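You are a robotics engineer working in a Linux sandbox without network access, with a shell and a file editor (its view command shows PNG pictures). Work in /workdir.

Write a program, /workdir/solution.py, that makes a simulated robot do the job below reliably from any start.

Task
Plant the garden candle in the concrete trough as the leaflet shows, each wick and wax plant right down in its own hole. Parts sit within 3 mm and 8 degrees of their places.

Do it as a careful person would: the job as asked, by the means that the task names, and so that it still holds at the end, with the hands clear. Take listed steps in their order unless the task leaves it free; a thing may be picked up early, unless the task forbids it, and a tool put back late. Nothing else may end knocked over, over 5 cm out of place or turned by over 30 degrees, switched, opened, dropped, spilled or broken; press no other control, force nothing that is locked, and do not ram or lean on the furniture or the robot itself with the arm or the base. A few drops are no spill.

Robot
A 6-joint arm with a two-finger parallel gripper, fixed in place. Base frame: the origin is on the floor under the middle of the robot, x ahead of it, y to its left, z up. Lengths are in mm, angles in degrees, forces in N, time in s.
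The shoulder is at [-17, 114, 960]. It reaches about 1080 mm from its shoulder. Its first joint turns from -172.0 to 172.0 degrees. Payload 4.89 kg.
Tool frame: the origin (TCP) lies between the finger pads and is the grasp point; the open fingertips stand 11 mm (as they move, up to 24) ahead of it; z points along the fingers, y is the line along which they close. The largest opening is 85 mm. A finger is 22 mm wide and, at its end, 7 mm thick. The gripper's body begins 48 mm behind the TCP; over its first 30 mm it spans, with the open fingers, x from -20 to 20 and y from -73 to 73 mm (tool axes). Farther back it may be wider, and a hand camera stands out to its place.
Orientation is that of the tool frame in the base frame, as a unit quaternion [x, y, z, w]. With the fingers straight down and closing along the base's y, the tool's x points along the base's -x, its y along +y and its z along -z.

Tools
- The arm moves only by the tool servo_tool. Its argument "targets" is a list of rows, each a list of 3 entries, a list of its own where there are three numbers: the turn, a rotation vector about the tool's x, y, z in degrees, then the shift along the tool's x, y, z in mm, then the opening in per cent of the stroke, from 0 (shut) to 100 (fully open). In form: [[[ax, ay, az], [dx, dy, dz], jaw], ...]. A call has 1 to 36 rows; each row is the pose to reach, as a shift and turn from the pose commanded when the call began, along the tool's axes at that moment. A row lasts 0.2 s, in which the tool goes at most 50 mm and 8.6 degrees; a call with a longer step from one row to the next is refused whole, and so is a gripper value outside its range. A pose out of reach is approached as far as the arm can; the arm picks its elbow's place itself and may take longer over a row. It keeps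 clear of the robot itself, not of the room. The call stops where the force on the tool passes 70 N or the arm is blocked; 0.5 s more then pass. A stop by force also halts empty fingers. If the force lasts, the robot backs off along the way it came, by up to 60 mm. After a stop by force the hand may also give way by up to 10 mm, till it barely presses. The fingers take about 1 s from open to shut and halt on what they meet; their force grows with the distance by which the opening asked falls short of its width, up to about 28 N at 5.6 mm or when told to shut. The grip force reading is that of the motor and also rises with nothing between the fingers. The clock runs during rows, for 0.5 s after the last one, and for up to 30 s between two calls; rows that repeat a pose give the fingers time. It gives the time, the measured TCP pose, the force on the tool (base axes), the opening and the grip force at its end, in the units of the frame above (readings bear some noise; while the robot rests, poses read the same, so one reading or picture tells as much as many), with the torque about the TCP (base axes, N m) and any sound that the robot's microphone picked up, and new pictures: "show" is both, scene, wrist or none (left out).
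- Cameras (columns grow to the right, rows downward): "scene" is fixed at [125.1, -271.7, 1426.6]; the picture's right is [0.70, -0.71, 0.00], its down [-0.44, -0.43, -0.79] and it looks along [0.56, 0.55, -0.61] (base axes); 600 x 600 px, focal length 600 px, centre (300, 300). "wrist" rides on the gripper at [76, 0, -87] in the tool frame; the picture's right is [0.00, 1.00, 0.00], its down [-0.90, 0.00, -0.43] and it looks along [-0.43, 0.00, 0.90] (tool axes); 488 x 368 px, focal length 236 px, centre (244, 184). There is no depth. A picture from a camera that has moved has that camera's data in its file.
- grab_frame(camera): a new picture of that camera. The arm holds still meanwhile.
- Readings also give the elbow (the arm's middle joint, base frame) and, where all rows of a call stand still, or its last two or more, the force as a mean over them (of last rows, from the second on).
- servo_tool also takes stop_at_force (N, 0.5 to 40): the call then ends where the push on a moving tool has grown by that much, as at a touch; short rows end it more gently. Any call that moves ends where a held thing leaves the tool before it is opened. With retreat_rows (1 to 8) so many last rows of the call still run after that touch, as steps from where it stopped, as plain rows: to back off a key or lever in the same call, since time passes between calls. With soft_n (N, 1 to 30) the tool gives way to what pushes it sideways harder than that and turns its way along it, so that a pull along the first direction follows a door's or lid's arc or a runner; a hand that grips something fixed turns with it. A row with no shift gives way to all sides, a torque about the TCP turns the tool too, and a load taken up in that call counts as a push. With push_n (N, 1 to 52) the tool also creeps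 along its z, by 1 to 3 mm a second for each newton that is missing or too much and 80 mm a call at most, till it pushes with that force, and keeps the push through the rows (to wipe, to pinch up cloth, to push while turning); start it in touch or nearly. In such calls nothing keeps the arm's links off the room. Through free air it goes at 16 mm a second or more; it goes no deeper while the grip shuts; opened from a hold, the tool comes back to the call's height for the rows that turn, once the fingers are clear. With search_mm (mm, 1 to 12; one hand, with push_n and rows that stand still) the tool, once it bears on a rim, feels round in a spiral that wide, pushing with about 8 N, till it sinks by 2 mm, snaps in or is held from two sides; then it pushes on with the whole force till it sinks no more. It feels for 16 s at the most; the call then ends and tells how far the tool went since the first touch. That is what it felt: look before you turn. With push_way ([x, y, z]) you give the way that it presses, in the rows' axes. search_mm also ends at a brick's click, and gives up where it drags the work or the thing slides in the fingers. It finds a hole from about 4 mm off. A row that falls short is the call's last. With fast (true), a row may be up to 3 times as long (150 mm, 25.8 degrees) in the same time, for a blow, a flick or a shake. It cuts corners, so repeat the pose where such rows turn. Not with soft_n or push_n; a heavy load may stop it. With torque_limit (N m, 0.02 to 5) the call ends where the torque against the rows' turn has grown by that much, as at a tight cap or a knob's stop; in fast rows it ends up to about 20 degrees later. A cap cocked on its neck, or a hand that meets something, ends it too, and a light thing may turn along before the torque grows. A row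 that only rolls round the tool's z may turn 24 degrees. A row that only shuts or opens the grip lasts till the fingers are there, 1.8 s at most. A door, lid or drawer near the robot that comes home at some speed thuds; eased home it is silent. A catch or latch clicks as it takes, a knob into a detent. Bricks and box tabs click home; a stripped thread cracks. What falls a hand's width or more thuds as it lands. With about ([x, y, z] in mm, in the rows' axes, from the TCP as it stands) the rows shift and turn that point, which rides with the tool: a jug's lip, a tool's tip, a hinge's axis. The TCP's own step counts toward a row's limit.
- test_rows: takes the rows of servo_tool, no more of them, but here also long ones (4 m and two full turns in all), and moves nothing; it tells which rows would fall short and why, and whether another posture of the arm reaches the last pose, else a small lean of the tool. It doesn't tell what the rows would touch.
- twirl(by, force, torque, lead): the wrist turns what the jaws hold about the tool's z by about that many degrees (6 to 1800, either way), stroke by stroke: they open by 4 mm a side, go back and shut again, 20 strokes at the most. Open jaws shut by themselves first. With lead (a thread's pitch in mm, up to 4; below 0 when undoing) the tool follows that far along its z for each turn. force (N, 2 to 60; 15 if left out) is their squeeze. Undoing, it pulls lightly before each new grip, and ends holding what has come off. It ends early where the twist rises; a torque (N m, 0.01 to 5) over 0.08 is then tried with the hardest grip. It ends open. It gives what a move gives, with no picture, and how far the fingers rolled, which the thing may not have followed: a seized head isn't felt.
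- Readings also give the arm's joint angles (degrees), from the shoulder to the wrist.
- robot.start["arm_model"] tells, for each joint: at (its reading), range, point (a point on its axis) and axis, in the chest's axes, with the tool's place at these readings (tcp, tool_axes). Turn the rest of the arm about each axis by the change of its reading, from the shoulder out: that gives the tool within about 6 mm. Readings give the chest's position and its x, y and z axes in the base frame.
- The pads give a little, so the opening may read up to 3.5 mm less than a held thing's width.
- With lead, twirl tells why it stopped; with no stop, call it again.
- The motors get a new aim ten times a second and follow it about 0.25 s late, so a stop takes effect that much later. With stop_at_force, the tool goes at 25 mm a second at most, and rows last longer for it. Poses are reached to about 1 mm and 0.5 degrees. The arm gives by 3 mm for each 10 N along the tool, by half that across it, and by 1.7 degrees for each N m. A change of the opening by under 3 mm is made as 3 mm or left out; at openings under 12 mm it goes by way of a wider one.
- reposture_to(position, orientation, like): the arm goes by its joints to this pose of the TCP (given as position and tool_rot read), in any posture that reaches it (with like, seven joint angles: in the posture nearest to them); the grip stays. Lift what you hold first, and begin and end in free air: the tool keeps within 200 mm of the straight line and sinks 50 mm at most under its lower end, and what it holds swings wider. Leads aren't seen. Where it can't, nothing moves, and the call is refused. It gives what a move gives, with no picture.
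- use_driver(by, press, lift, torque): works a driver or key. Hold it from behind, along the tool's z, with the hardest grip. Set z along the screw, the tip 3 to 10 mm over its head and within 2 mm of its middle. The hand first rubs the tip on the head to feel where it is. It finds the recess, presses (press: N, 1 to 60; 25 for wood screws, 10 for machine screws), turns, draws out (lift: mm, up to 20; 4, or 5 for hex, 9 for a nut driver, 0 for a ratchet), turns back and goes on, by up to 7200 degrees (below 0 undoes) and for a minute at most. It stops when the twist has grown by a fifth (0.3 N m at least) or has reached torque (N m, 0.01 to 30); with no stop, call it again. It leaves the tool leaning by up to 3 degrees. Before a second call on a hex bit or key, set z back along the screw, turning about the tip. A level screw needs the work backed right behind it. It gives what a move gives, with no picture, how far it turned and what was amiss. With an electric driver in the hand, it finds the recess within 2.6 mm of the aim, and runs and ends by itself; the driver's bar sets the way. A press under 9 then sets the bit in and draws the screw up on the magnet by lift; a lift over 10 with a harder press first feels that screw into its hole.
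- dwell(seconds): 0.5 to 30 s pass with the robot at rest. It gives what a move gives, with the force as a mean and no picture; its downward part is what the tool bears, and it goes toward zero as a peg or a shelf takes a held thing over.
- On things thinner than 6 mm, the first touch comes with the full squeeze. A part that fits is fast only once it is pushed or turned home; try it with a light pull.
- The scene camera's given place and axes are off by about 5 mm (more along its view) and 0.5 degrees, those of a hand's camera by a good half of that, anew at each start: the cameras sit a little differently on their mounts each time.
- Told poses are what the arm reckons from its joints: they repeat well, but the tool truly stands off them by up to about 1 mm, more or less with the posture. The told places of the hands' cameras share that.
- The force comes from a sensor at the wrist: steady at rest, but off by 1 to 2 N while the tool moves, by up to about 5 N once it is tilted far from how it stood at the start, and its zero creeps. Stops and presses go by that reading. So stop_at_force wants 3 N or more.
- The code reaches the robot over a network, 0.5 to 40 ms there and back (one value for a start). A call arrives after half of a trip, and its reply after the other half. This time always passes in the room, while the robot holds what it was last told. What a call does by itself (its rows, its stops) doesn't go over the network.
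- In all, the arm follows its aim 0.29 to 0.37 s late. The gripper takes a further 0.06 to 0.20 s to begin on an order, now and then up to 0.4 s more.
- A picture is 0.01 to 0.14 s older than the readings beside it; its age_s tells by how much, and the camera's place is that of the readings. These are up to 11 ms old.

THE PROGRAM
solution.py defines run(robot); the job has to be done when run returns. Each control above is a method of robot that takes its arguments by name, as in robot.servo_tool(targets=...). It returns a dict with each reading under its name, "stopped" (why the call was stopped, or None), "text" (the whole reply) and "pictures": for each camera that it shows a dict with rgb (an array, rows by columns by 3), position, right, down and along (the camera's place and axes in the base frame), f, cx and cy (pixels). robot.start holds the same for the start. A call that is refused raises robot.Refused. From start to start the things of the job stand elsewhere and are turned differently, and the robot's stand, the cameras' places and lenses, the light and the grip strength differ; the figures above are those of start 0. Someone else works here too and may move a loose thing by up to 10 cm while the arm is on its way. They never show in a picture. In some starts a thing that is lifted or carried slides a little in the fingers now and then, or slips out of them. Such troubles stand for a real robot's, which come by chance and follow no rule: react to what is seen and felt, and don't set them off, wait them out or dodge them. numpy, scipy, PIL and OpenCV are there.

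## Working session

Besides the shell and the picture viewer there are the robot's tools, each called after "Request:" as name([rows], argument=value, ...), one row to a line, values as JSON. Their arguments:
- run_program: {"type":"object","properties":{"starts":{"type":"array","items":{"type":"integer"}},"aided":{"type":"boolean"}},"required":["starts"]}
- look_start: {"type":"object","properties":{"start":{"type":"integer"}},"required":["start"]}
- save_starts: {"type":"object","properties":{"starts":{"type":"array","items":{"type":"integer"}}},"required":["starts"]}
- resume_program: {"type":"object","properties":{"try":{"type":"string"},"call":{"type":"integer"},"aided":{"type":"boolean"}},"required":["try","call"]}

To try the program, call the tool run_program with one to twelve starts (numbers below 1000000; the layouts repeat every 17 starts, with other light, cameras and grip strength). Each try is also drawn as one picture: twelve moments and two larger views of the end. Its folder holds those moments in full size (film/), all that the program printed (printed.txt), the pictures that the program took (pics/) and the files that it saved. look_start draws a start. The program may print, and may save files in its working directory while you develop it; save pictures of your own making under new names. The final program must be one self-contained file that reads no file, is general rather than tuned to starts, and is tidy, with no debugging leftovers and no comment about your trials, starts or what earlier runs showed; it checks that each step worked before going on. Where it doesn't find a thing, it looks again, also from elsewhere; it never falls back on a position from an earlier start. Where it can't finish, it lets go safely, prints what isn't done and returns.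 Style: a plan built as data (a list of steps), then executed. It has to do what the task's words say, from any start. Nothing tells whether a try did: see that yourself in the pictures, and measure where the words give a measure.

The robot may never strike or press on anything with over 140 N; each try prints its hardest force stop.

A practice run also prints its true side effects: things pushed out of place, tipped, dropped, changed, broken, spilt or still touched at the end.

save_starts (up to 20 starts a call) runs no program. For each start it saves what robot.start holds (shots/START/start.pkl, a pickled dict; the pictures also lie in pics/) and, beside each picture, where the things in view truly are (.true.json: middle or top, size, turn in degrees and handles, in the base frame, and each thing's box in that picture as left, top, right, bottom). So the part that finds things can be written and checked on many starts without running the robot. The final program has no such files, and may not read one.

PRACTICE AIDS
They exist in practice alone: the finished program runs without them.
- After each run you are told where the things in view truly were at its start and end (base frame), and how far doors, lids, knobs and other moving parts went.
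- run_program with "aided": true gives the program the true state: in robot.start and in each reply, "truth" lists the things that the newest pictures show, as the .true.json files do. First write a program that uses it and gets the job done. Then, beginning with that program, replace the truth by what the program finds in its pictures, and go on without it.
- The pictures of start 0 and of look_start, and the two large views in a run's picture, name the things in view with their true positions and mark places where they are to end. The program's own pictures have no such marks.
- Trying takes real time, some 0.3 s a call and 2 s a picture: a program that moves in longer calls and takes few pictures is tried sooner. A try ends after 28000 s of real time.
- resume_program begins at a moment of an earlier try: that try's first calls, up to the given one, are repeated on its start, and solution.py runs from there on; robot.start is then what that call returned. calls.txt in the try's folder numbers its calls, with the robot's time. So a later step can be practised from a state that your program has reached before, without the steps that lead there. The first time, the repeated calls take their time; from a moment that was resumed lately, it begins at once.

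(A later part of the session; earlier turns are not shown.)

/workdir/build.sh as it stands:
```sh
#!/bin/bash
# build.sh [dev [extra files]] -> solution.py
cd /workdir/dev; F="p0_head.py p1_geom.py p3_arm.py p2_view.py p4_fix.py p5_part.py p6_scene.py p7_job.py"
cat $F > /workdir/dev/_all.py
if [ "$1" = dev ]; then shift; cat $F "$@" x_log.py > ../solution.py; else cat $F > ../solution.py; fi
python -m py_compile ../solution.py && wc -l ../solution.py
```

Request:
run_program(starts=[1700,1701,1702,1703,1704,1705,1706,1707,1708], aided=false)

```text
start 1700: the program ran to its end; ended at 550 s after 217 calls; force stops 0; side effects: none; picture: runs/021_start1700/film.png
truly, at the start (base frame, mm): concrete candle trough middle [816.0, 220.0, 763.0], turned -95.0 degrees; tall wax cactus middle [687.0, 313.0, 775.0], turned 107.0 degrees; purple wax rosette middle [606.0, -72.0, 759.0], turned 71.0 degrees; round wax cactus middle [966.0, 495.0, 764.0], turned -84.0 degrees; orange wax rosette middle [646.0, 401.0, 759.0], turned -171.0 degrees; pink wax bloom middle [589.0, 205.0, 759.0], turned 123.0 degrees; teal wax rosette middle [745.0, -61.0, 756.0], turned -35.0 degrees; yellow wax bloom middle [659.0, 195.0, 759.0], turned -174.0 degrees; wooden tube wick middle [733.0, 532.0, 771.0], turned -84.0 degrees; wooden tube wick middle [739.0, 475.0, 771.0], turned -84.0 degrees; plant board middle [778.0, 9.0, 750.0], turned -95.0 degrees
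truly, at the end (base frame, mm): concrete candle trough middle [816.0, 220.0, 763.0], turned -95.0 degrees; tall wax cactus middle [850.0, 298.0, 803.0], turned 152.0 degrees; purple wax rosette middle [845.0, 245.0, 787.0], turned -18.0 degrees; round wax cactus middle [841.0, 192.0, 792.0], turned -174.0 degrees; orange wax rosette middle [836.0, 139.0, 787.0], turned -170.0 degrees; pink wax bloom middle [799.0, 315.0, 787.0], turned 48.0 degrees; teal wax rosette middle [791.0, 222.0, 787.0], turned 14.0 degrees; yellow wax bloom middle [782.0, 130.0, 787.0], turned -159.0 degrees; wooden tube wick middle [798.0, 175.0, 792.0], turned -113.0 degrees; wooden tube wick middle [807.0, 268.0, 792.0], turned -101.0 degrees
truly, parts that move: brown carton left wall turns from 90 (shut) to 0 (open) degrees: 2 at the start, 2 to 2 on the way, 2 at the end; brown carton left bottom flap turns from 90 (shut) to 0 (open) degrees: 0 at the start, 0 to 0 on the way, 0 at the end; brown carton left top flap turns from 90 (shut) to 0 (open) degrees: 0 at the start, 0 to 0 on the way, 0 at the end
All wicks and plants are in their holes.

start 1701: the program ran to its end; ended at 565 s after 218 calls; force stops 0; side effects: none; picture: runs/021_start1701/film.png
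truly, at the start (base frame, mm): concrete candle trough middle [671.0, 257.0, 763.0], turned 88.0 degrees; tall wax cactus middle [790.0, -3.0, 775.0], turned 74.0 degrees; purple wax rosette middle [682.0, -100.0, 759.0], turned -25.0 degrees; round wax cactus middle [457.0, 259.0, 764.0], turned 101.0 degrees; orange wax rosette middle [600.0, 600.0, 759.0], turned -29.0 degrees; pink wax bloom middle [528.0, 114.0, 759.0], turned 164.0 degrees; teal wax rosette middle [530.0, 196.0, 759.0], turned 137.0 degrees; yellow wax bloom middle [499.0, 337.0, 759.0], turned 102.0 degrees; wooden tube wick middle [578.0, 495.0, 771.0], turned -90.0 degrees; wooden tube wick middle [577.0, 437.0, 771.0], turned -90.0 degrees; plant board middle [578.0, 466.0, 750.0], turned -90.0 degrees; garden candle leaflet middle [855.0, 376.0, 873.0], turned -87.0 degrees; plant board middle [608.0, 15.0, 750.0], turned -90.0 degrees
truly, at the end (base frame, mm): concrete candle trough middle [671.0, 257.0, 763.0], turned 88.0 degrees; tall wax cactus middle [642.0, 178.0, 803.0], turned 89.0 degrees; purple wax rosette middle [644.0, 231.0, 787.0], turned 36.0 degrees; round wax cactus middle [645.0, 285.0, 792.0], turned 85.0 degrees; orange wax rosette middle [646.0, 338.0, 787.0], turned 75.0 degrees; pink wax bloom middle [694.0, 163.0, 787.0], turned -120.0 degrees; teal wax rosette middle [697.0, 256.0, 787.0], turned 107.0 degrees; yellow wax bloom middle [700.0, 350.0, 787.0], turned -78.0 degrees; wooden tube wick middle [686.0, 304.0, 792.0], turned -91.0 degrees; wooden tube wick middle [684.0, 210.0, 792.0], turned -105.0 degrees; plant board middle [608.0, 15.0, 750.0], turned -90.0 degrees; plant board middle [578.0, 466.0, 750.0], turned -90.0 degrees
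truly, parts that move: brown carton left bottom flap turns from 90 (shut) to 0 (open) degrees: 0 at the start, 0 to 0 on the way, 0 at the end; brown carton left wall turns from 90 (shut) to 0 (open) degrees: 2 at the start, 2 to 2 on the way, 2 at the end; brown carton left top flap turns from 90 (shut) to 0 (open) degrees: 0 at the start, 0 to 0 on the way, 0 at the end
All wicks and plants are in their holes.

start 1702: the program ran to its end; ended at 650 s after 263 calls; force stops 0; side effects: none; picture: runs/021_start1702/film.png
truly, at the start (base frame, mm): concrete candle trough middle [679.0, 255.0, 763.0], turned -76.0 degrees; tall wax cactus middle [588.0, 86.0, 775.0], turned 55.0 degrees; purple wax rosette middle [601.0, 12.0, 759.0], turned -138.0 degrees; round wax cactus middle [693.0, 605.0, 764.0], turned -54.0 degrees; orange wax rosette middle [514.0, 524.0, 759.0], turned -11.0 degrees; pink wax bloom middle [513.0, 233.0, 759.0], turned 163.0 degrees; teal wax rosette middle [827.0, -158.0, 760.0], turned 4.0 degrees; yellow wax bloom middle [598.0, 562.0, 759.0], turned 115.0 degrees; wooden tube wick middle [658.0, 494.0, 771.0], turned -90.0 degrees; wooden tube wick middle [658.0, 436.0, 771.0], turned -90.0 degrees; plant board middle [756.0, -7.0, 750.0], turned -85.0 degrees; blue taper box middle [598.0, -150.0, 753.0], turned 2.0 degrees; pink melt box middle [573.0, -235.0, 757.0], turned -4.0 degrees; white votive box middle [758.0, -205.0, 760.0], turned -82.0 degrees
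truly, at the end (base frame, mm): concrete candle trough middle [679.0, 255.0, 763.0], turned -76.0 degrees; tall wax cactus middle [686.0, 339.0, 803.0], turned 55.0 degrees; purple wax rosette middle [699.0, 288.0, 787.0], turned -3.0 degrees; round wax cactus middle [712.0, 236.0, 792.0], turned 73.0 degrees; orange wax rosette middle [724.0, 184.0, 787.0], turned 36.0 degrees; pink wax bloom middle [632.0, 339.0, 787.0], turned -62.0 degrees; teal wax rosette middle [654.0, 249.0, 787.0], turned -45.0 degrees; yellow wax bloom middle [676.0, 159.0, 787.0], turned 84.0 degrees; wooden tube wick middle [677.0, 206.0, 792.0], turned -105.0 degrees; wooden tube wick middle [655.0, 298.0, 792.0], turned -90.0 degrees; plant board middle [658.0, 465.0, 750.0], turned -90.0 degrees
truly, parts that move: brown carton left bottom flap turns from 90 (shut) to 0 (open) degrees: 0 at the start, 0 to 0 on the way, 0 at the end; brown carton front bottom flap turns from 90 (shut) to 0 (open) degrees: 0 at the start, 0 to 0 on the way, 0 at the end; brown carton left top flap turns from 90 (shut) to 0 (open) degrees: 0 at the start, 0 to 0 on the way, 0 at the end; brown carton left wall turns from 90 (shut) to 0 (open) degrees: 2 at the start, 2 to 2 on the way, 2 at the end; brown carton front top flap turns from 90 (shut) to 0 (open) degrees: 0 at the start, 0 to 0 on the way, 0 at the end
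orange rosette: its top is felt 8.4 mm from where it belongs
All wicks and plants are in their holes.

start 1703: the program ran to its end; ended at 590 s after 231 calls; force stops 0; side effects: none; picture: runs/021_start1703/film.png
truly, at the start (base frame, mm): concrete candle trough middle [753.0, 278.0, 763.0], turned -90.0 degrees; tall wax cactus middle [576.0, 38.0, 775.0], turned 131.0 degrees; purple wax rosette middle [577.0, 207.0, 759.0], turned 170.0 degrees; round wax cactus middle [733.0, 654.0, 759.0], turned -33.0 degrees; orange wax rosette middle [597.0, 332.0, 759.0], turned -150.0 degrees; pink wax bloom middle [603.0, -31.0, 759.0], turned 126.0 degrees; teal wax rosette middle [646.0, 185.0, 759.0], turned -75.0 degrees; yellow wax bloom middle [585.0, 422.0, 759.0], turned 75.0 degrees; wooden tube wick middle [653.0, 579.0, 771.0], turned -96.0 degrees; wooden tube wick middle [647.0, 521.0, 771.0], turned -96.0 degrees; blue taper box middle [648.0, -100.0, 753.0], turned 2.0 degrees; plant board middle [708.0, 65.0, 750.0], turned -90.0 degrees; pink melt box middle [623.0, -185.0, 757.0], turned -4.0 degrees; white votive box middle [808.0, -155.0, 760.0], turned -82.0 degrees; brown carton left bottom flap middle [593.0, -325.0, 748.0], turned to 0.0 degrees (shut 90.0, open 0.0)
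truly, at the end (base frame, mm): concrete candle trough middle [753.0, 279.0, 763.0], turned -90.0 degrees; tall wax cactus middle [780.0, 359.0, 803.0], turned 132.0 degrees; purple wax rosette middle [780.0, 305.0, 787.0], turned -85.0 degrees; round wax cactus middle [780.0, 252.0, 792.0], turned 90.0 degrees; orange wax rosette middle [779.0, 198.0, 787.0], turned 79.0 degrees; pink wax bloom middle [727.0, 371.0, 787.0], turned 141.0 degrees; teal wax rosette middle [727.0, 278.0, 787.0], turned -150.0 degrees; yellow wax bloom middle [726.0, 186.0, 787.0], turned 30.0 degrees; wooden tube wick middle [739.0, 232.0, 792.0], turned -109.0 degrees; wooden tube wick middle [739.0, 326.0, 792.0], turned -110.0 degrees; plant board middle [708.0, 65.0, 750.0], turned -90.0 degrees
truly, parts that move: brown carton left bottom flap turns from 90 (shut) to 0 (open) degrees: 0 at the start, 0 to 0 on the way, 0 at the end; brown carton front bottom flap turns from 90 (shut) to 0 (open) degrees: 0 at the start, 0 to 0 on the way, 0 at the end; brown carton left wall turns from 90 (shut) to 0 (open) degrees: 2 at the start, 2 to 2 on the way, 2 at the end; brown carton left top flap turns from 90 (shut) to 0 (open) degrees: 0 at the start, 0 to 0 on the way, 0 at the end; brown carton front top flap turns from 90 (shut) to 0 (open) degrees: 0 at the start, 0 to 0 on the way, 0 at the end
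All wicks and plants are in their holes.

start 1704: the program ran to its end; ended at 512 s after 215 calls; force stops 0; side effects: none; picture: runs/021_start1704/film.png
truly, at the start (base frame, mm): concrete candle trough middle [617.0, 147.0, 763.0], turned 2.0 degrees; tall wax cactus middle [740.0, 251.0, 775.0], turned -100.0 degrees; purple wax rosette middle [645.0, -79.0, 759.0], turned -14.0 degrees; round wax cactus middle [615.0, 251.0, 764.0], turned 178.0 degrees; orange wax rosette middle [703.0, 306.0, 759.0], turned -14.0 degrees; pink wax bloom middle [522.0, 260.0, 759.0], turned 128.0 degrees; teal wax rosette middle [805.0, -2.0, 759.0], turned 100.0 degrees; yellow wax bloom middle [602.0, 625.0, 759.0], turned 128.0 degrees; wooden tube wick middle [573.0, 457.0, 771.0], turned -74.0 degrees; wooden tube wick middle [589.0, 401.0, 771.0], turned -74.0 degrees; plant board middle [581.0, 429.0, 750.0], turned -74.0 degrees
truly, at the end (base frame, mm): concrete candle trough middle [617.0, 147.0, 763.0], turned 2.0 degrees; tall wax cactus middle [536.0, 172.0, 803.0], turned 140.0 degrees; purple wax rosette middle [589.0, 174.0, 787.0], turned 15.0 degrees; round wax cactus middle [643.0, 175.0, 792.0], turned -167.0 degrees; orange wax rosette middle [696.0, 176.0, 787.0], turned 45.0 degrees; pink wax bloom middle [525.0, 118.0, 787.0], turned 128.0 degrees; teal wax rosette middle [618.0, 121.0, 787.0], turned 76.0 degrees; yellow wax bloom middle [711.0, 124.0, 787.0], turned 54.0 degrees; wooden tube wick middle [571.0, 131.0, 792.0], turned -104.0 degrees; wooden tube wick middle [665.0, 134.0, 792.0], turned -89.0 degrees; plant board middle [581.0, 429.0, 750.0], turned -74.0 degrees; plant board middle [658.0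, 15.0, 750.0], turned -90.0 degrees
truly, parts that move: brown carton left bottom flap turns from 90 (shut) to 0 (open) degrees: 0 at the start, 0 to 0 on the way, 0 at the end; brown carton front bottom flap turns from 90 (shut) to 0 (open) degrees: 0 at the start, 0 to 0 on the way, 0 at the end; brown carton left top flap turns from 90 (shut) to 0 (open) degrees: 0 at the start, 0 to 0 on the way, 0 at the end; brown carton left wall turns from 90 (shut) to 0 (open) degrees: 2 at the start, 2 to 2 on the way, 2 at the end
All wicks and plants are in their holes.

start 1705: the program ran to its end; ended at 516 s after 217 calls; force stops 0; side effects: none; picture: runs/021_start1705/film.png
truly, at the start (base frame, mm): concrete candle trough middle [713.0, 207.0, 763.0], turned -79.0 degrees; tall wax cactus middle [790.0, 28.0, 775.0], turned 53.0 degrees; purple wax rosette middle [533.0, 184.0, 759.0], turned -36.0 degrees; round wax cactus middle [524.0, 313.0, 764.0], turned 25.0 degrees; orange wax rosette middle [715.0, 532.0, 759.0], turned 176.0 degrees; pink wax bloom middle [515.0, -75.0, 759.0], turned 35.0 degrees; teal wax rosette middle [525.0, 37.0, 759.0], turned 169.0 degrees; yellow wax bloom middle [636.0, 519.0, 759.0], turned 81.0 degrees; wooden tube wick middle [658.0, 444.0, 771.0], turned -90.0 degrees; wooden tube wick middle [658.0, 386.0, 771.0], turned -90.0 degrees; plant board middle [658.0, -35.0, 750.0], turned -90.0 degrees; plant board middle [658.0, 415.0, 750.0], turned -90.0 degrees; blue taper box middle [598.0, -200.0, 753.0], turned 2.0 degrees
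truly, at the end (base frame, mm): concrete candle trough middle [713.0, 207.0, 763.0], turned -79.0 degrees; tall wax cactus middle [723.0, 291.0, 803.0], turned 82.0 degrees; purple wax rosette middle [733.0, 239.0, 787.0], turned -21.0 degrees; round wax cactus middle [745.0, 186.0, 792.0], turned 9.0 degrees; orange wax rosette middle [755.0, 134.0, 787.0], turned 146.0 degrees; pink wax bloom middle [669.0, 293.0, 787.0], turned 109.0 degrees; teal wax rosette middle [688.0, 202.0, 787.0], turned 169.0 degrees; yellow wax bloom middle [706.0, 111.0, 787.0], turned -39.0 degrees; wooden tube wick middle [708.0, 159.0, 792.0], turned -105.0 degrees; wooden tube wick middle [690.0, 250.0, 792.0], turned -119.0 degrees; plant board middle [658.0, 415.0, 750.0], turned -90.0 degrees; plant board middle [658.0, -35.0, 750.0], turned -90.0 degrees
truly, parts that move: brown carton left top flap turns from 90 (shut) to 0 (open) degrees: 0 at the start, 0 to 0 on the way, 0 at the end; brown carton left wall turns from 90 (shut) to 0 (open) degrees: 2 at the start, 2 to 2 on the way, 2 at the end; brown carton left bottom flap turns from 90 (shut) to 0 (open) degrees: 0 at the start, 0 to 0 on the way, 0 at the end
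All wicks and plants are in their holes.

start 1706: the program ran to its end; ended at 969 s after 324 calls; force stops 0; side effects: none; picture: runs/021_start1706/film.png
truly, at the start (base frame, mm): concrete candle trough middle [701.0, 299.0, 763.0], turned 173.0 degrees; tall wax cactus middle [815.0, 154.0, 775.0], turned -169.0 degrees; purple wax rosette middle [730.0, 150.0, 759.0], turned 130.0 degrees; round wax cactus middle [894.0, 393.0, 764.0], turned -34.0 degrees; orange wax rosette middle [572.0, 505.0, 759.0], turned 112.0 degrees; pink wax bloom middle [566.0, -59.0, 759.0], turned -77.0 degrees; teal wax rosette middle [601.0, 160.0, 759.0], turned -105.0 degrees; yellow wax bloom middle [692.0, 631.0, 759.0], turned 162.0 degrees; wooden tube wick middle [708.0, 494.0, 771.0], turned -90.0 degrees; wooden tube wick middle [708.0, 436.0, 771.0], turned -90.0 degrees; blue taper box middle [648.0, -150.0, 753.0], turned 2.0 degrees; pink melt box middle [623.0, -235.0, 757.0], turned -4.0 degrees; plant board middle [708.0, 15.0, 750.0], turned -90.0 degrees; brown carton left bottom flap middle [593.0, -375.0, 748.0], turned to 0.0 degrees (shut 90.0, open 0.0); white votive box middle [808.0, -205.0, 760.0], turned -82.0 degrees; brown carton front bottom flap middle [589.0, -405.0, 742.0], turned to 0.0 degrees (shut 90.0, open 0.0)
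truly, at the end (base frame, mm): concrete candle trough middle [701.0, 299.0, 763.0], turned 173.0 degrees; tall wax cactus middle [777.0, 263.0, 803.0], turned -139.0 degrees; purple wax rosette middle [725.0, 269.0, 787.0], turned 71.0 degrees; round wax cactus middle [671.0, 275.0, 792.0], turned -34.0 degrees; orange wax rosette middle [619.0, 282.0, 787.0], turned 6.0 degrees; pink wax bloom middle [796.0, 314.0, 787.0], turned -17.0 degrees; teal wax rosette middle [704.0, 325.0, 787.0], turned -150.0 degrees; yellow wax bloom middle [612.0, 336.0, 787.0], turned 150.0 degrees; wooden tube wick middle [749.0, 307.0, 792.0], turned -120.0 degrees; wooden tube wick middle [656.0, 318.0, 792.0], turned -135.0 degrees
truly, parts that move: brown carton left bottom flap turns from 90 (shut) to 0 (open) degrees: 0 at the start, 0 to 0 on the way, 0 at the end; brown carton front bottom flap turns from 90 (shut) to 0 (open) degrees: 0 at the start, 0 to 0 on the way, 0 at the end; brown carton left wall turns from 90 (shut) to 0 (open) degrees: 2 at the start, 2 to 2 on the way, 2 at the end; brown carton left top flap turns from 90 (shut) to 0 (open) degrees: 0 at the start, 0 to 0 on the way, 0 at the end; brown carton front top flap turns from 90 (shut) to 0 (open) degrees: 0 at the start, 0 to 0 on the way, 0 at the end; brown carton back wall turns from 90 (shut) to 0 (open) degrees: 178 at the start, 178 to 178 on the way, 178 at the end; brown carton back bottom flap turns from 90 (shut) to 0 (open) degrees: 0 at the start, 0 to 0 on the way, 0 at the end; brown carton right wall turns from 90 (shut) to 0 (open) degrees: 2 at the start, 2 to 2 on the way, 2 at the end
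right wick: it is nowhere to be seen
right wick: it is nowhere to be seen
Not done: right wick

start 1707: the program ran to its end; ended at 667 s after 258 calls; force stops 0; side effects: none; picture: runs/021_start1707/film.png
truly, at the start (base frame, mm): concrete candle trough middle [769.0, 260.0, 763.0], turned -90.0 degrees; tall wax cactus middle [818.0, -104.0, 775.0], turned 102.0 degrees; purple wax rosette middle [726.0, -102.0, 761.0], turned 157.0 degrees; round wax cactus middle [657.0, 208.0, 764.0], turned 145.0 degrees; orange wax rosette middle [712.0, 612.0, 759.0], turned -156.0 degrees; pink wax bloom middle [555.0, 94.0, 759.0], turned -128.0 degrees; teal wax rosette middle [809.0, 109.0, 759.0], turned 5.0 degrees; yellow wax bloom middle [557.0, 304.0, 759.0], turned -125.0 degrees; wooden tube wick middle [743.0, 512.0, 771.0], turned -82.0 degrees; wooden tube wick middle [752.0, 454.0, 771.0], turned -82.0 degrees; plant board middle [726.0, 22.0, 750.0], turned -90.0 degrees; blue taper box middle [648.0, -150.0, 753.0], turned 2.0 degrees; pink melt box middle [623.0, -235.0, 757.0], turned -4.0 degrees; white votive box middle [808.0, -205.0, 760.0], turned -82.0 degrees
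truly, at the end (base frame, mm): concrete candle trough middle [770.0, 260.0, 763.0], turned -90.0 degrees; tall wax cactus middle [796.0, 340.0, 803.0], turned 118.0 degrees; purple wax rosette middle [797.0, 287.0, 787.0], turned -90.0 degrees; round wax cactus middle [796.0, 233.0, 792.0], turned 161.0 degrees; orange wax rosette middle [798.0, 180.0, 787.0], turned -51.0 degrees; pink wax bloom middle [743.0, 353.0, 787.0], turned -143.0 degrees; teal wax rosette middle [744.0, 260.0, 787.0], turned -29.0 degrees; yellow wax bloom middle [745.0, 167.0, 787.0], turned 115.0 degrees; wooden tube wick middle [756.0, 213.0, 792.0], turned -110.0 degrees; wooden tube wick middle [755.0, 307.0, 792.0], turned -99.0 degrees
truly, parts that move: brown carton left bottom flap turns from 90 (shut) to 0 (open) degrees: 0 at the start, 0 to 0 on the way, 0 at the end; brown carton left wall turns from 90 (shut) to 0 (open) degrees: 2 at the start, 2 to 2 on the way, 2 at the end; brown carton left top flap turns from 90 (shut) to 0 (open) degrees: 0 at the start, 0 to 0 on the way, 0 at the end
All wicks and plants are in their holes.

start 1708: the program ran to its end; ended at 579 s after 231 calls; force stops 0; side effects: none; picture: runs/021_start1708/film.png
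truly, at the start (base frame, mm): concrete candle trough middle [664.0, 317.0, 763.0], turned 179.0 degrees; tall wax cactus middle [790.0, 95.0, 775.0], turned 12.0 degrees; purple wax rosette middle [663.0, 209.0, 759.0], turned 173.0 degrees; round wax cactus middle [696.0, 135.0, 764.0], turned 28.0 degrees; orange wax rosette middle [518.0, 473.0, 759.0], turned -29.0 degrees; pink wax bloom middle [523.0, 204.0, 759.0], turned 27.0 degrees; teal wax rosette middle [552.0, 115.0, 759.0], turned -111.0 degrees; yellow wax bloom middle [881.0, 496.0, 758.0], turned 83.0 degrees; wooden tube wick middle [716.0, 516.0, 771.0], turned -97.0 degrees; wooden tube wick middle [709.0, 458.0, 771.0], turned -97.0 degrees
truly, at the end (base frame, mm): concrete candle trough middle [665.0, 317.0, 763.0], turned 179.0 degrees; tall wax cactus middle [744.0, 289.0, 803.0], turned 43.0 degrees; purple wax rosette middle [691.0, 290.0, 787.0], turned -127.0 degrees; round wax cactus middle [637.0, 291.0, 792.0], turned 29.0 degrees; orange wax rosette middle [584.0, 292.0, 787.0], turned 16.0 degrees; pink wax bloom middle [758.0, 342.0, 787.0], turned 72.0 degrees; teal wax rosette middle [665.0, 343.0, 787.0], turned -152.0 degrees; yellow wax bloom middle [572.0, 345.0, 787.0], turned 30.0 degrees; wooden tube wick middle [618.0, 332.0, 792.0], turned -99.0 degrees; wooden tube wick middle [711.0, 330.0, 792.0], turned -109.0 degrees; plant board middle [658.0, 15.0, 750.0], turned -90.0 degrees
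truly, parts that move: brown carton left bottom flap turns from 90 (shut) to 0 (open) degrees: 0 at the start, 0 to 0 on the way, 0 at the end; brown carton front bottom flap turns from 90 (shut) to 0 (open) degrees: 0 at the start, 0 to 0 on the way, 0 at the end; brown carton left top flap turns from 90 (shut) to 0 (open) degrees: 0 at the start, 0 to 0 on the way, 0 at the end; brown carton left wall turns from 90 (shut) to 0 (open) degrees: 2 at the start, 2 to 2 on the way, 2 at the end
All wicks and plants are in their holes.
```

```bash
cd /workdir && ls runs/021_start1706 runs/021_start1706/pics | head -20; ls runs/021_start1706/pics | wc -l; cat runs/021_start1706/printed.txt; ls runs/021_start1706/pics | grep png | tr '\n' ' '; cat dev/mont.py; cat runs/021_start1706/pics/$(ls runs/021_start1706/pics | grep json | sed -n 5p)
```

```text
runs/021_start1706:
calls.txt
film
film.png
pics
printed.txt
solution.py

runs/021_start1706/pics:
000_scene.json
000_scene.png
000_wrist.json
000_wrist.png
001_wrist.json
001_wrist.png
002_wrist.json
002_wrist.png
003_wrist.json
003_wrist.png
005_wrist.json
340
right wick: it is nowhere to be seen
right wick: it is nowhere to be seen
Not done: right wick
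000_scene.png 000_wrist.png 001_wrist.png 002_wrist.png 003_wrist.png 005_wrist.png 006_wrist.png 007_wrist.png 009_wrist.png 010_wrist.png 012_wrist.png 014_wrist.png 017_wrist.png 020_wrist.png 022_wrist.png 024_wrist.png 025_wrist.png 027_wrist.png 028_wrist.png 030_wrist.png 033_wrist.png 034_wrist.png 036_wrist.png 043_wrist.png 052_wrist.png 058_wrist.png 059_wrist.png 062_wrist.png 064_wrist.png 065_wrist.png 071_wrist.png 080_wrist.png 086_wrist.png 087_wrist.png 088_wrist.png 090_wrist.png 091_wrist.png 097_wrist.png 105_wrist.png 111_wrist.png 112_wrist.png 114_wrist.png 115_wrist.png 116_wrist.png 122_wrist.png 130_wrist.png 136_wrist.png 137_wrist.png 139_wrist.png 140_wrist.png 142_wrist.png 147_wrist.png 158_wrist.png 163_wrist.png 164_wrist.png 167_wrist.png 168_wrist.png 169_wrist.png 175_wrist.png 184_wrist.png 190_wrist.png 191_wrist.png 192_wrist.png 194_wrist.png 195_wrist.png 201_wrist.png 209_wrist.png 214_wrist.png 215_wrist.png 216_wrist.png 217_wrist.png 219_wrist.png 224_wrist.png 232_wrist.png 237_wrist.png 238_wrist.png 240_wrist.png 241_wrist.png 243_wrist.png 248_wrist.png 256_wrist.png 261_wrist.png 262_wrist.png 263_wrist.png 264_wrist.png 266_wrist.png 268_wrist.png 269_wrist.png 271_wrist.png 272_wrist.png 273_wrist.png 274_wrist.png 275_wrist.png 277_wrist.png 278_wrist.png 279_wrist.png 280_wrist.png 281_wrist.png 282_wrist.png 283_wrist.png 284_wrist.png 285_wrist.png 286_wrist.png 288_wrist.png 289_wrist.png 290_wrist.png 291_wrist.png 292_wrist.png 293_wrist.png 294_wrist.png 296_wrist.png 297_wrist.png 298_wrist.png 300_wrist.png 301_wrist.png 304_wrist.png 305_wrist.png 306_wrist.png 307_wrist.png 308_wrist.png 310_wrist.png 311_wrist.png 313_wrist.png 315_wrist.png 316_wrist.png 317_wrist.png 318_wrist.png 319_wrist.png 320_wrist.png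 322_wrist.png 324_wrist.png 326_wrist.png 327_wrist.png 328_wrist.png 330_wrist.png 331_wrist.png 332_wrist.png 333_wrist.png 334_wrist.png 335_wrist.png 337_wrist.png 338_wrist.png 339_wrist.png 340_wrist.png 341_wrist.png 343_wrist.png 344_wrist.png 345_wrist.png 347_wrist.png 348_wrist.png 351_wrist.png 352_wrist.png 354_wrist.png 355_wrist.png 356_wrist.png 357_wrist.png 358_wrist.png 359_wrist.png 360_wrist.png 362_wrist.png 363_wrist.png 365_wrist.png 366_wrist.png 367_wrist.png 368_wrist.png 369_wrist.png 371_wrist.png 374_wrist.png 375_wrist.png 377_wrist.png import sys
from PIL import Image, ImageDraw
out=sys.argv[1]; cols=int(sys.argv[2]); sc=float(sys.argv[3]); fs=sys.argv[4:]
ims=[Image.open(f).convert('RGB') for f in fs]
ims=[i.resize((int(i.width*sc),int(i.height*sc)),Image.LANCZOS) for i in ims]
w=max(i.width for i in ims); h=max(i.height for i in ims)
W=Image.new('RGB',(w*cols,h*((len(ims)+cols-1)//cols)))
for k,i in enumerate(ims):
    ImageDraw.Draw(i).text((2,2),fs[k].split('/')[-1],fill=(255,255,0))
    W.paste(i,((k%cols)*w,(k//cols)*h))
W.save(out)
{"position": [353.4, 539.2, 1129.3], "right": [0.0007, 1.0, 0.0062], "down": [0.9021, -0.0033, 0.4313], "along": [0.4313, 0.0053, -0.9021], "f": 236.1, "cx": 244.0, "cy": 184.0, "age_s": 0.073}
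```

View /workdir/runs/021_start1706/film.png

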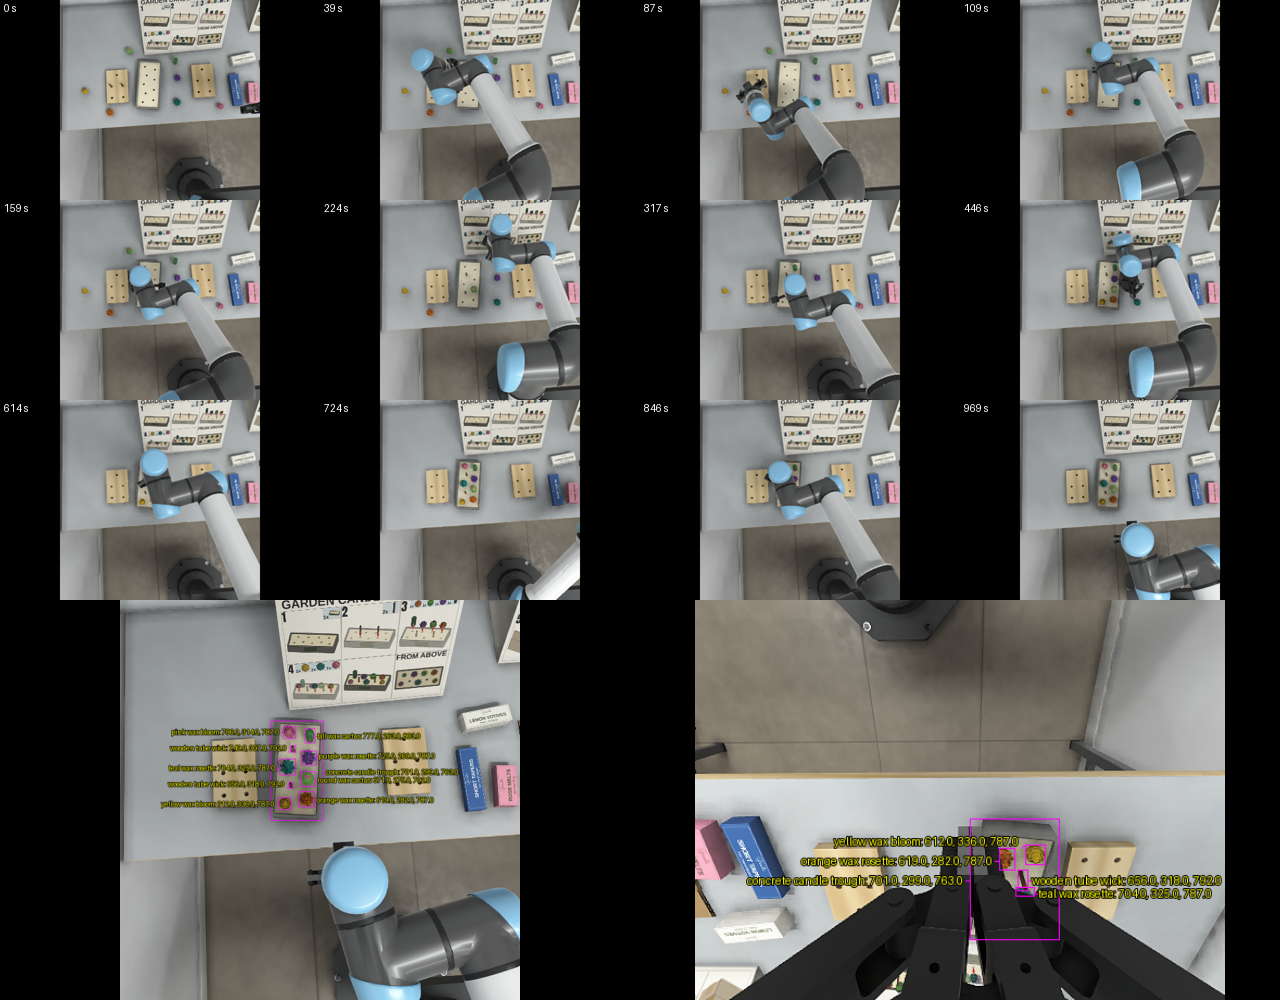

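```bash
cd /workdir && python dev/mont.py /tmp/a.png 3 1.2 $(for n in 256 261 262 263 264 266 268 269 271; do echo runs/021_start1706/pics/${n}_wrist.png; done)
```

```text
(no output)
```

View /tmp/a.png

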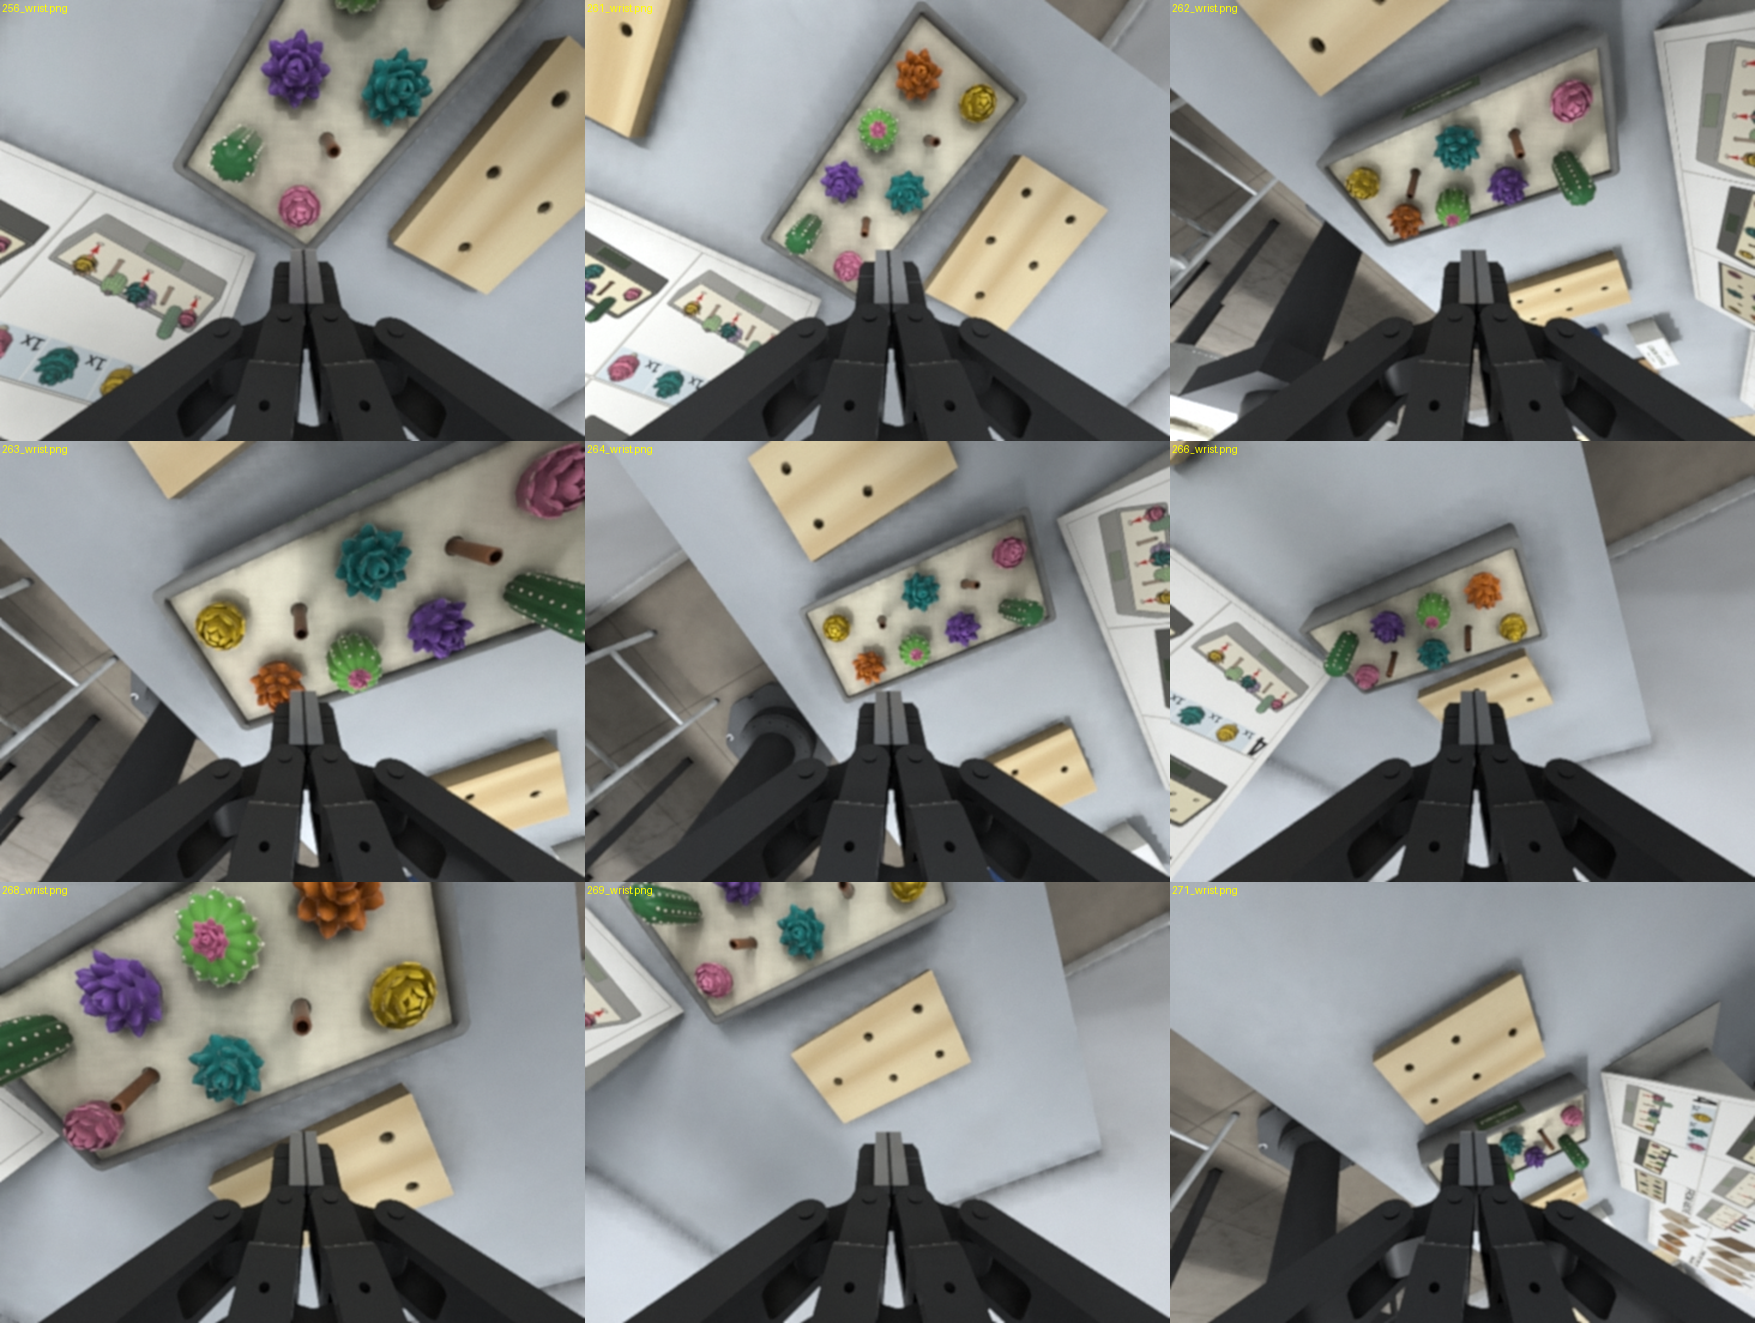

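```bash
cd /workdir; ./build.sh dev
```

```text
1829 ../solution.py
```

Request:
run_program(starts=[1702,1706], aided=true)

```text
start 1702: the program ran to its end; ended at 637 s after 261 calls; force stops 0; side effects: none; picture: runs/022_start1702/film.png
truly, at the start (base frame, mm): concrete candle trough middle [679.0, 255.0, 763.0], turned -76.0 degrees; tall wax cactus middle [588.0, 86.0, 775.0], turned 55.0 degrees; purple wax rosette middle [601.0, 12.0, 759.0], turned -138.0 degrees; round wax cactus middle [693.0, 605.0, 764.0], turned -54.0 degrees; orange wax rosette middle [514.0, 524.0, 759.0], turned -11.0 degrees; pink wax bloom middle [513.0, 233.0, 759.0], turned 163.0 degrees; teal wax rosette middle [827.0, -158.0, 760.0], turned 4.0 degrees; yellow wax bloom middle [598.0, 562.0, 759.0], turned 115.0 degrees; wooden tube wick middle [658.0, 494.0, 771.0], turned -90.0 degrees; wooden tube wick middle [658.0, 436.0, 771.0], turned -90.0 degrees; plant board middle [756.0, -7.0, 750.0], turned -85.0 degrees; blue taper box middle [598.0, -150.0, 753.0], turned 2.0 degrees; pink melt box middle [573.0, -235.0, 757.0], turned -4.0 degrees; white votive box middle [758.0, -205.0, 760.0], turned -82.0 degrees
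truly, at the end (base frame, mm): concrete candle trough middle [679.0, 255.0, 763.0], turned -76.0 degrees; tall wax cactus middle [686.0, 340.0, 803.0], turned 71.0 degrees; purple wax rosette middle [699.0, 288.0, 787.0], turned -108.0 degrees; round wax cactus middle [712.0, 236.0, 792.0], turned 37.0 degrees; orange wax rosette middle [724.0, 185.0, 787.0], turned 131.0 degrees; pink wax bloom middle [631.0, 339.0, 787.0], turned 164.0 degrees; teal wax rosette middle [654.0, 249.0, 787.0], turned -44.0 degrees; yellow wax bloom middle [676.0, 159.0, 787.0], turned 85.0 degrees; wooden tube wick middle [677.0, 206.0, 792.0], turned -105.0 degrees; wooden tube wick middle [655.0, 298.0, 792.0], turned -105.0 degrees; plant board middle [658.0, 465.0, 750.0], turned -90.0 degrees
truly, parts that move: brown carton left bottom flap turns from 90 (shut) to 0 (open) degrees: 0 at the start, 0 to 0 on the way, 0 at the end; brown carton front bottom flap turns from 90 (shut) to 0 (open) degrees: 0 at the start, 0 to 0 on the way, 0 at the end; brown carton left top flap turns from 90 (shut) to 0 (open) degrees: 0 at the start, 0 to 0 on the way, 0 at the end; brown carton left wall turns from 90 (shut) to 0 (open) degrees: 2 at the start, 2 to 2 on the way, 2 at the end; brown carton front top flap turns from 90 (shut) to 0 (open) degrees: 0 at the start, 0 to 0 on the way, 0 at the end; brown carton back top flap turns from 90 (shut) to 0 (open) degrees: 0 at the start, 0 to 0 on the way, 0 at the end
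>> All wicks and plants are in their holes.

start 1706: the program ran to its end; ended at 529 s after 219 calls; force stops 0; side effects: none; picture: runs/022_start1706/film.png
truly, at the start (base frame, mm): concrete candle trough middle [701.0, 299.0, 763.0], turned 173.0 degrees; tall wax cactus middle [815.0, 154.0, 775.0], turned -169.0 degrees; purple wax rosette middle [730.0, 150.0, 759.0], turned 130.0 degrees; round wax cactus middle [894.0, 393.0, 764.0], turned -34.0 degrees; orange wax rosette middle [572.0, 505.0, 759.0], turned 112.0 degrees; pink wax bloom middle [566.0, -59.0, 759.0], turned -77.0 degrees; teal wax rosette middle [601.0, 160.0, 759.0], turned -105.0 degrees; yellow wax bloom middle [692.0, 631.0, 759.0], turned 162.0 degrees; wooden tube wick middle [708.0, 494.0, 771.0], turned -90.0 degrees; wooden tube wick middle [708.0, 436.0, 771.0], turned -90.0 degrees; blue taper box middle [648.0, -150.0, 753.0], turned 2.0 degrees; pink melt box middle [623.0, -235.0, 757.0], turned -4.0 degrees; plant board middle [708.0, 15.0, 750.0], turned -90.0 degrees; brown carton left bottom flap middle [593.0, -375.0, 748.0], turned to 0.0 degrees (shut 90.0, open 0.0); white votive box middle [808.0, -205.0, 760.0], turned -82.0 degrees; brown carton front bottom flap middle [589.0, -405.0, 742.0], turned to 0.0 degrees (shut 90.0, open 0.0)
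truly, at the end (base frame, mm): concrete candle trough middle [701.0, 299.0, 763.0], turned 173.0 degrees; tall wax cactus middle [777.0, 263.0, 803.0], turned -168.0 degrees; purple wax rosette middle [725.0, 269.0, 787.0], turned 71.0 degrees; round wax cactus middle [671.0, 276.0, 792.0], turned -118.0 degrees; orange wax rosette middle [618.0, 282.0, 787.0], turned 143.0 degrees; pink wax bloom middle [796.0, 314.0, 787.0], turned -17.0 degrees; teal wax rosette middle [704.0, 324.0, 787.0], turned -150.0 degrees; yellow wax bloom middle [612.0, 336.0, 787.0], turned 143.0 degrees; wooden tube wick middle [656.0, 318.0, 792.0], turned -90.0 degrees; wooden tube wick middle [750.0, 308.0, 792.0], turned -105.0 degrees
truly, parts that move: brown carton left bottom flap turns from 90 (shut) to 0 (open) degrees: 0 at the start, 0 to 0 on the way, 0 at the end; brown carton front bottom flap turns from 90 (shut) to 0 (open) degrees: 0 at the start, 0 to 0 on the way, 0 at the end; brown carton left wall turns from 90 (shut) to 0 (open) degrees: 2 at the start, 2 to 2 on the way, 2 at the end; brown carton left top flap turns from 90 (shut) to 0 (open) degrees: 0 at the start, 0 to 0 on the way, 0 at the end
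>> All wicks and plants are in their holes.
```

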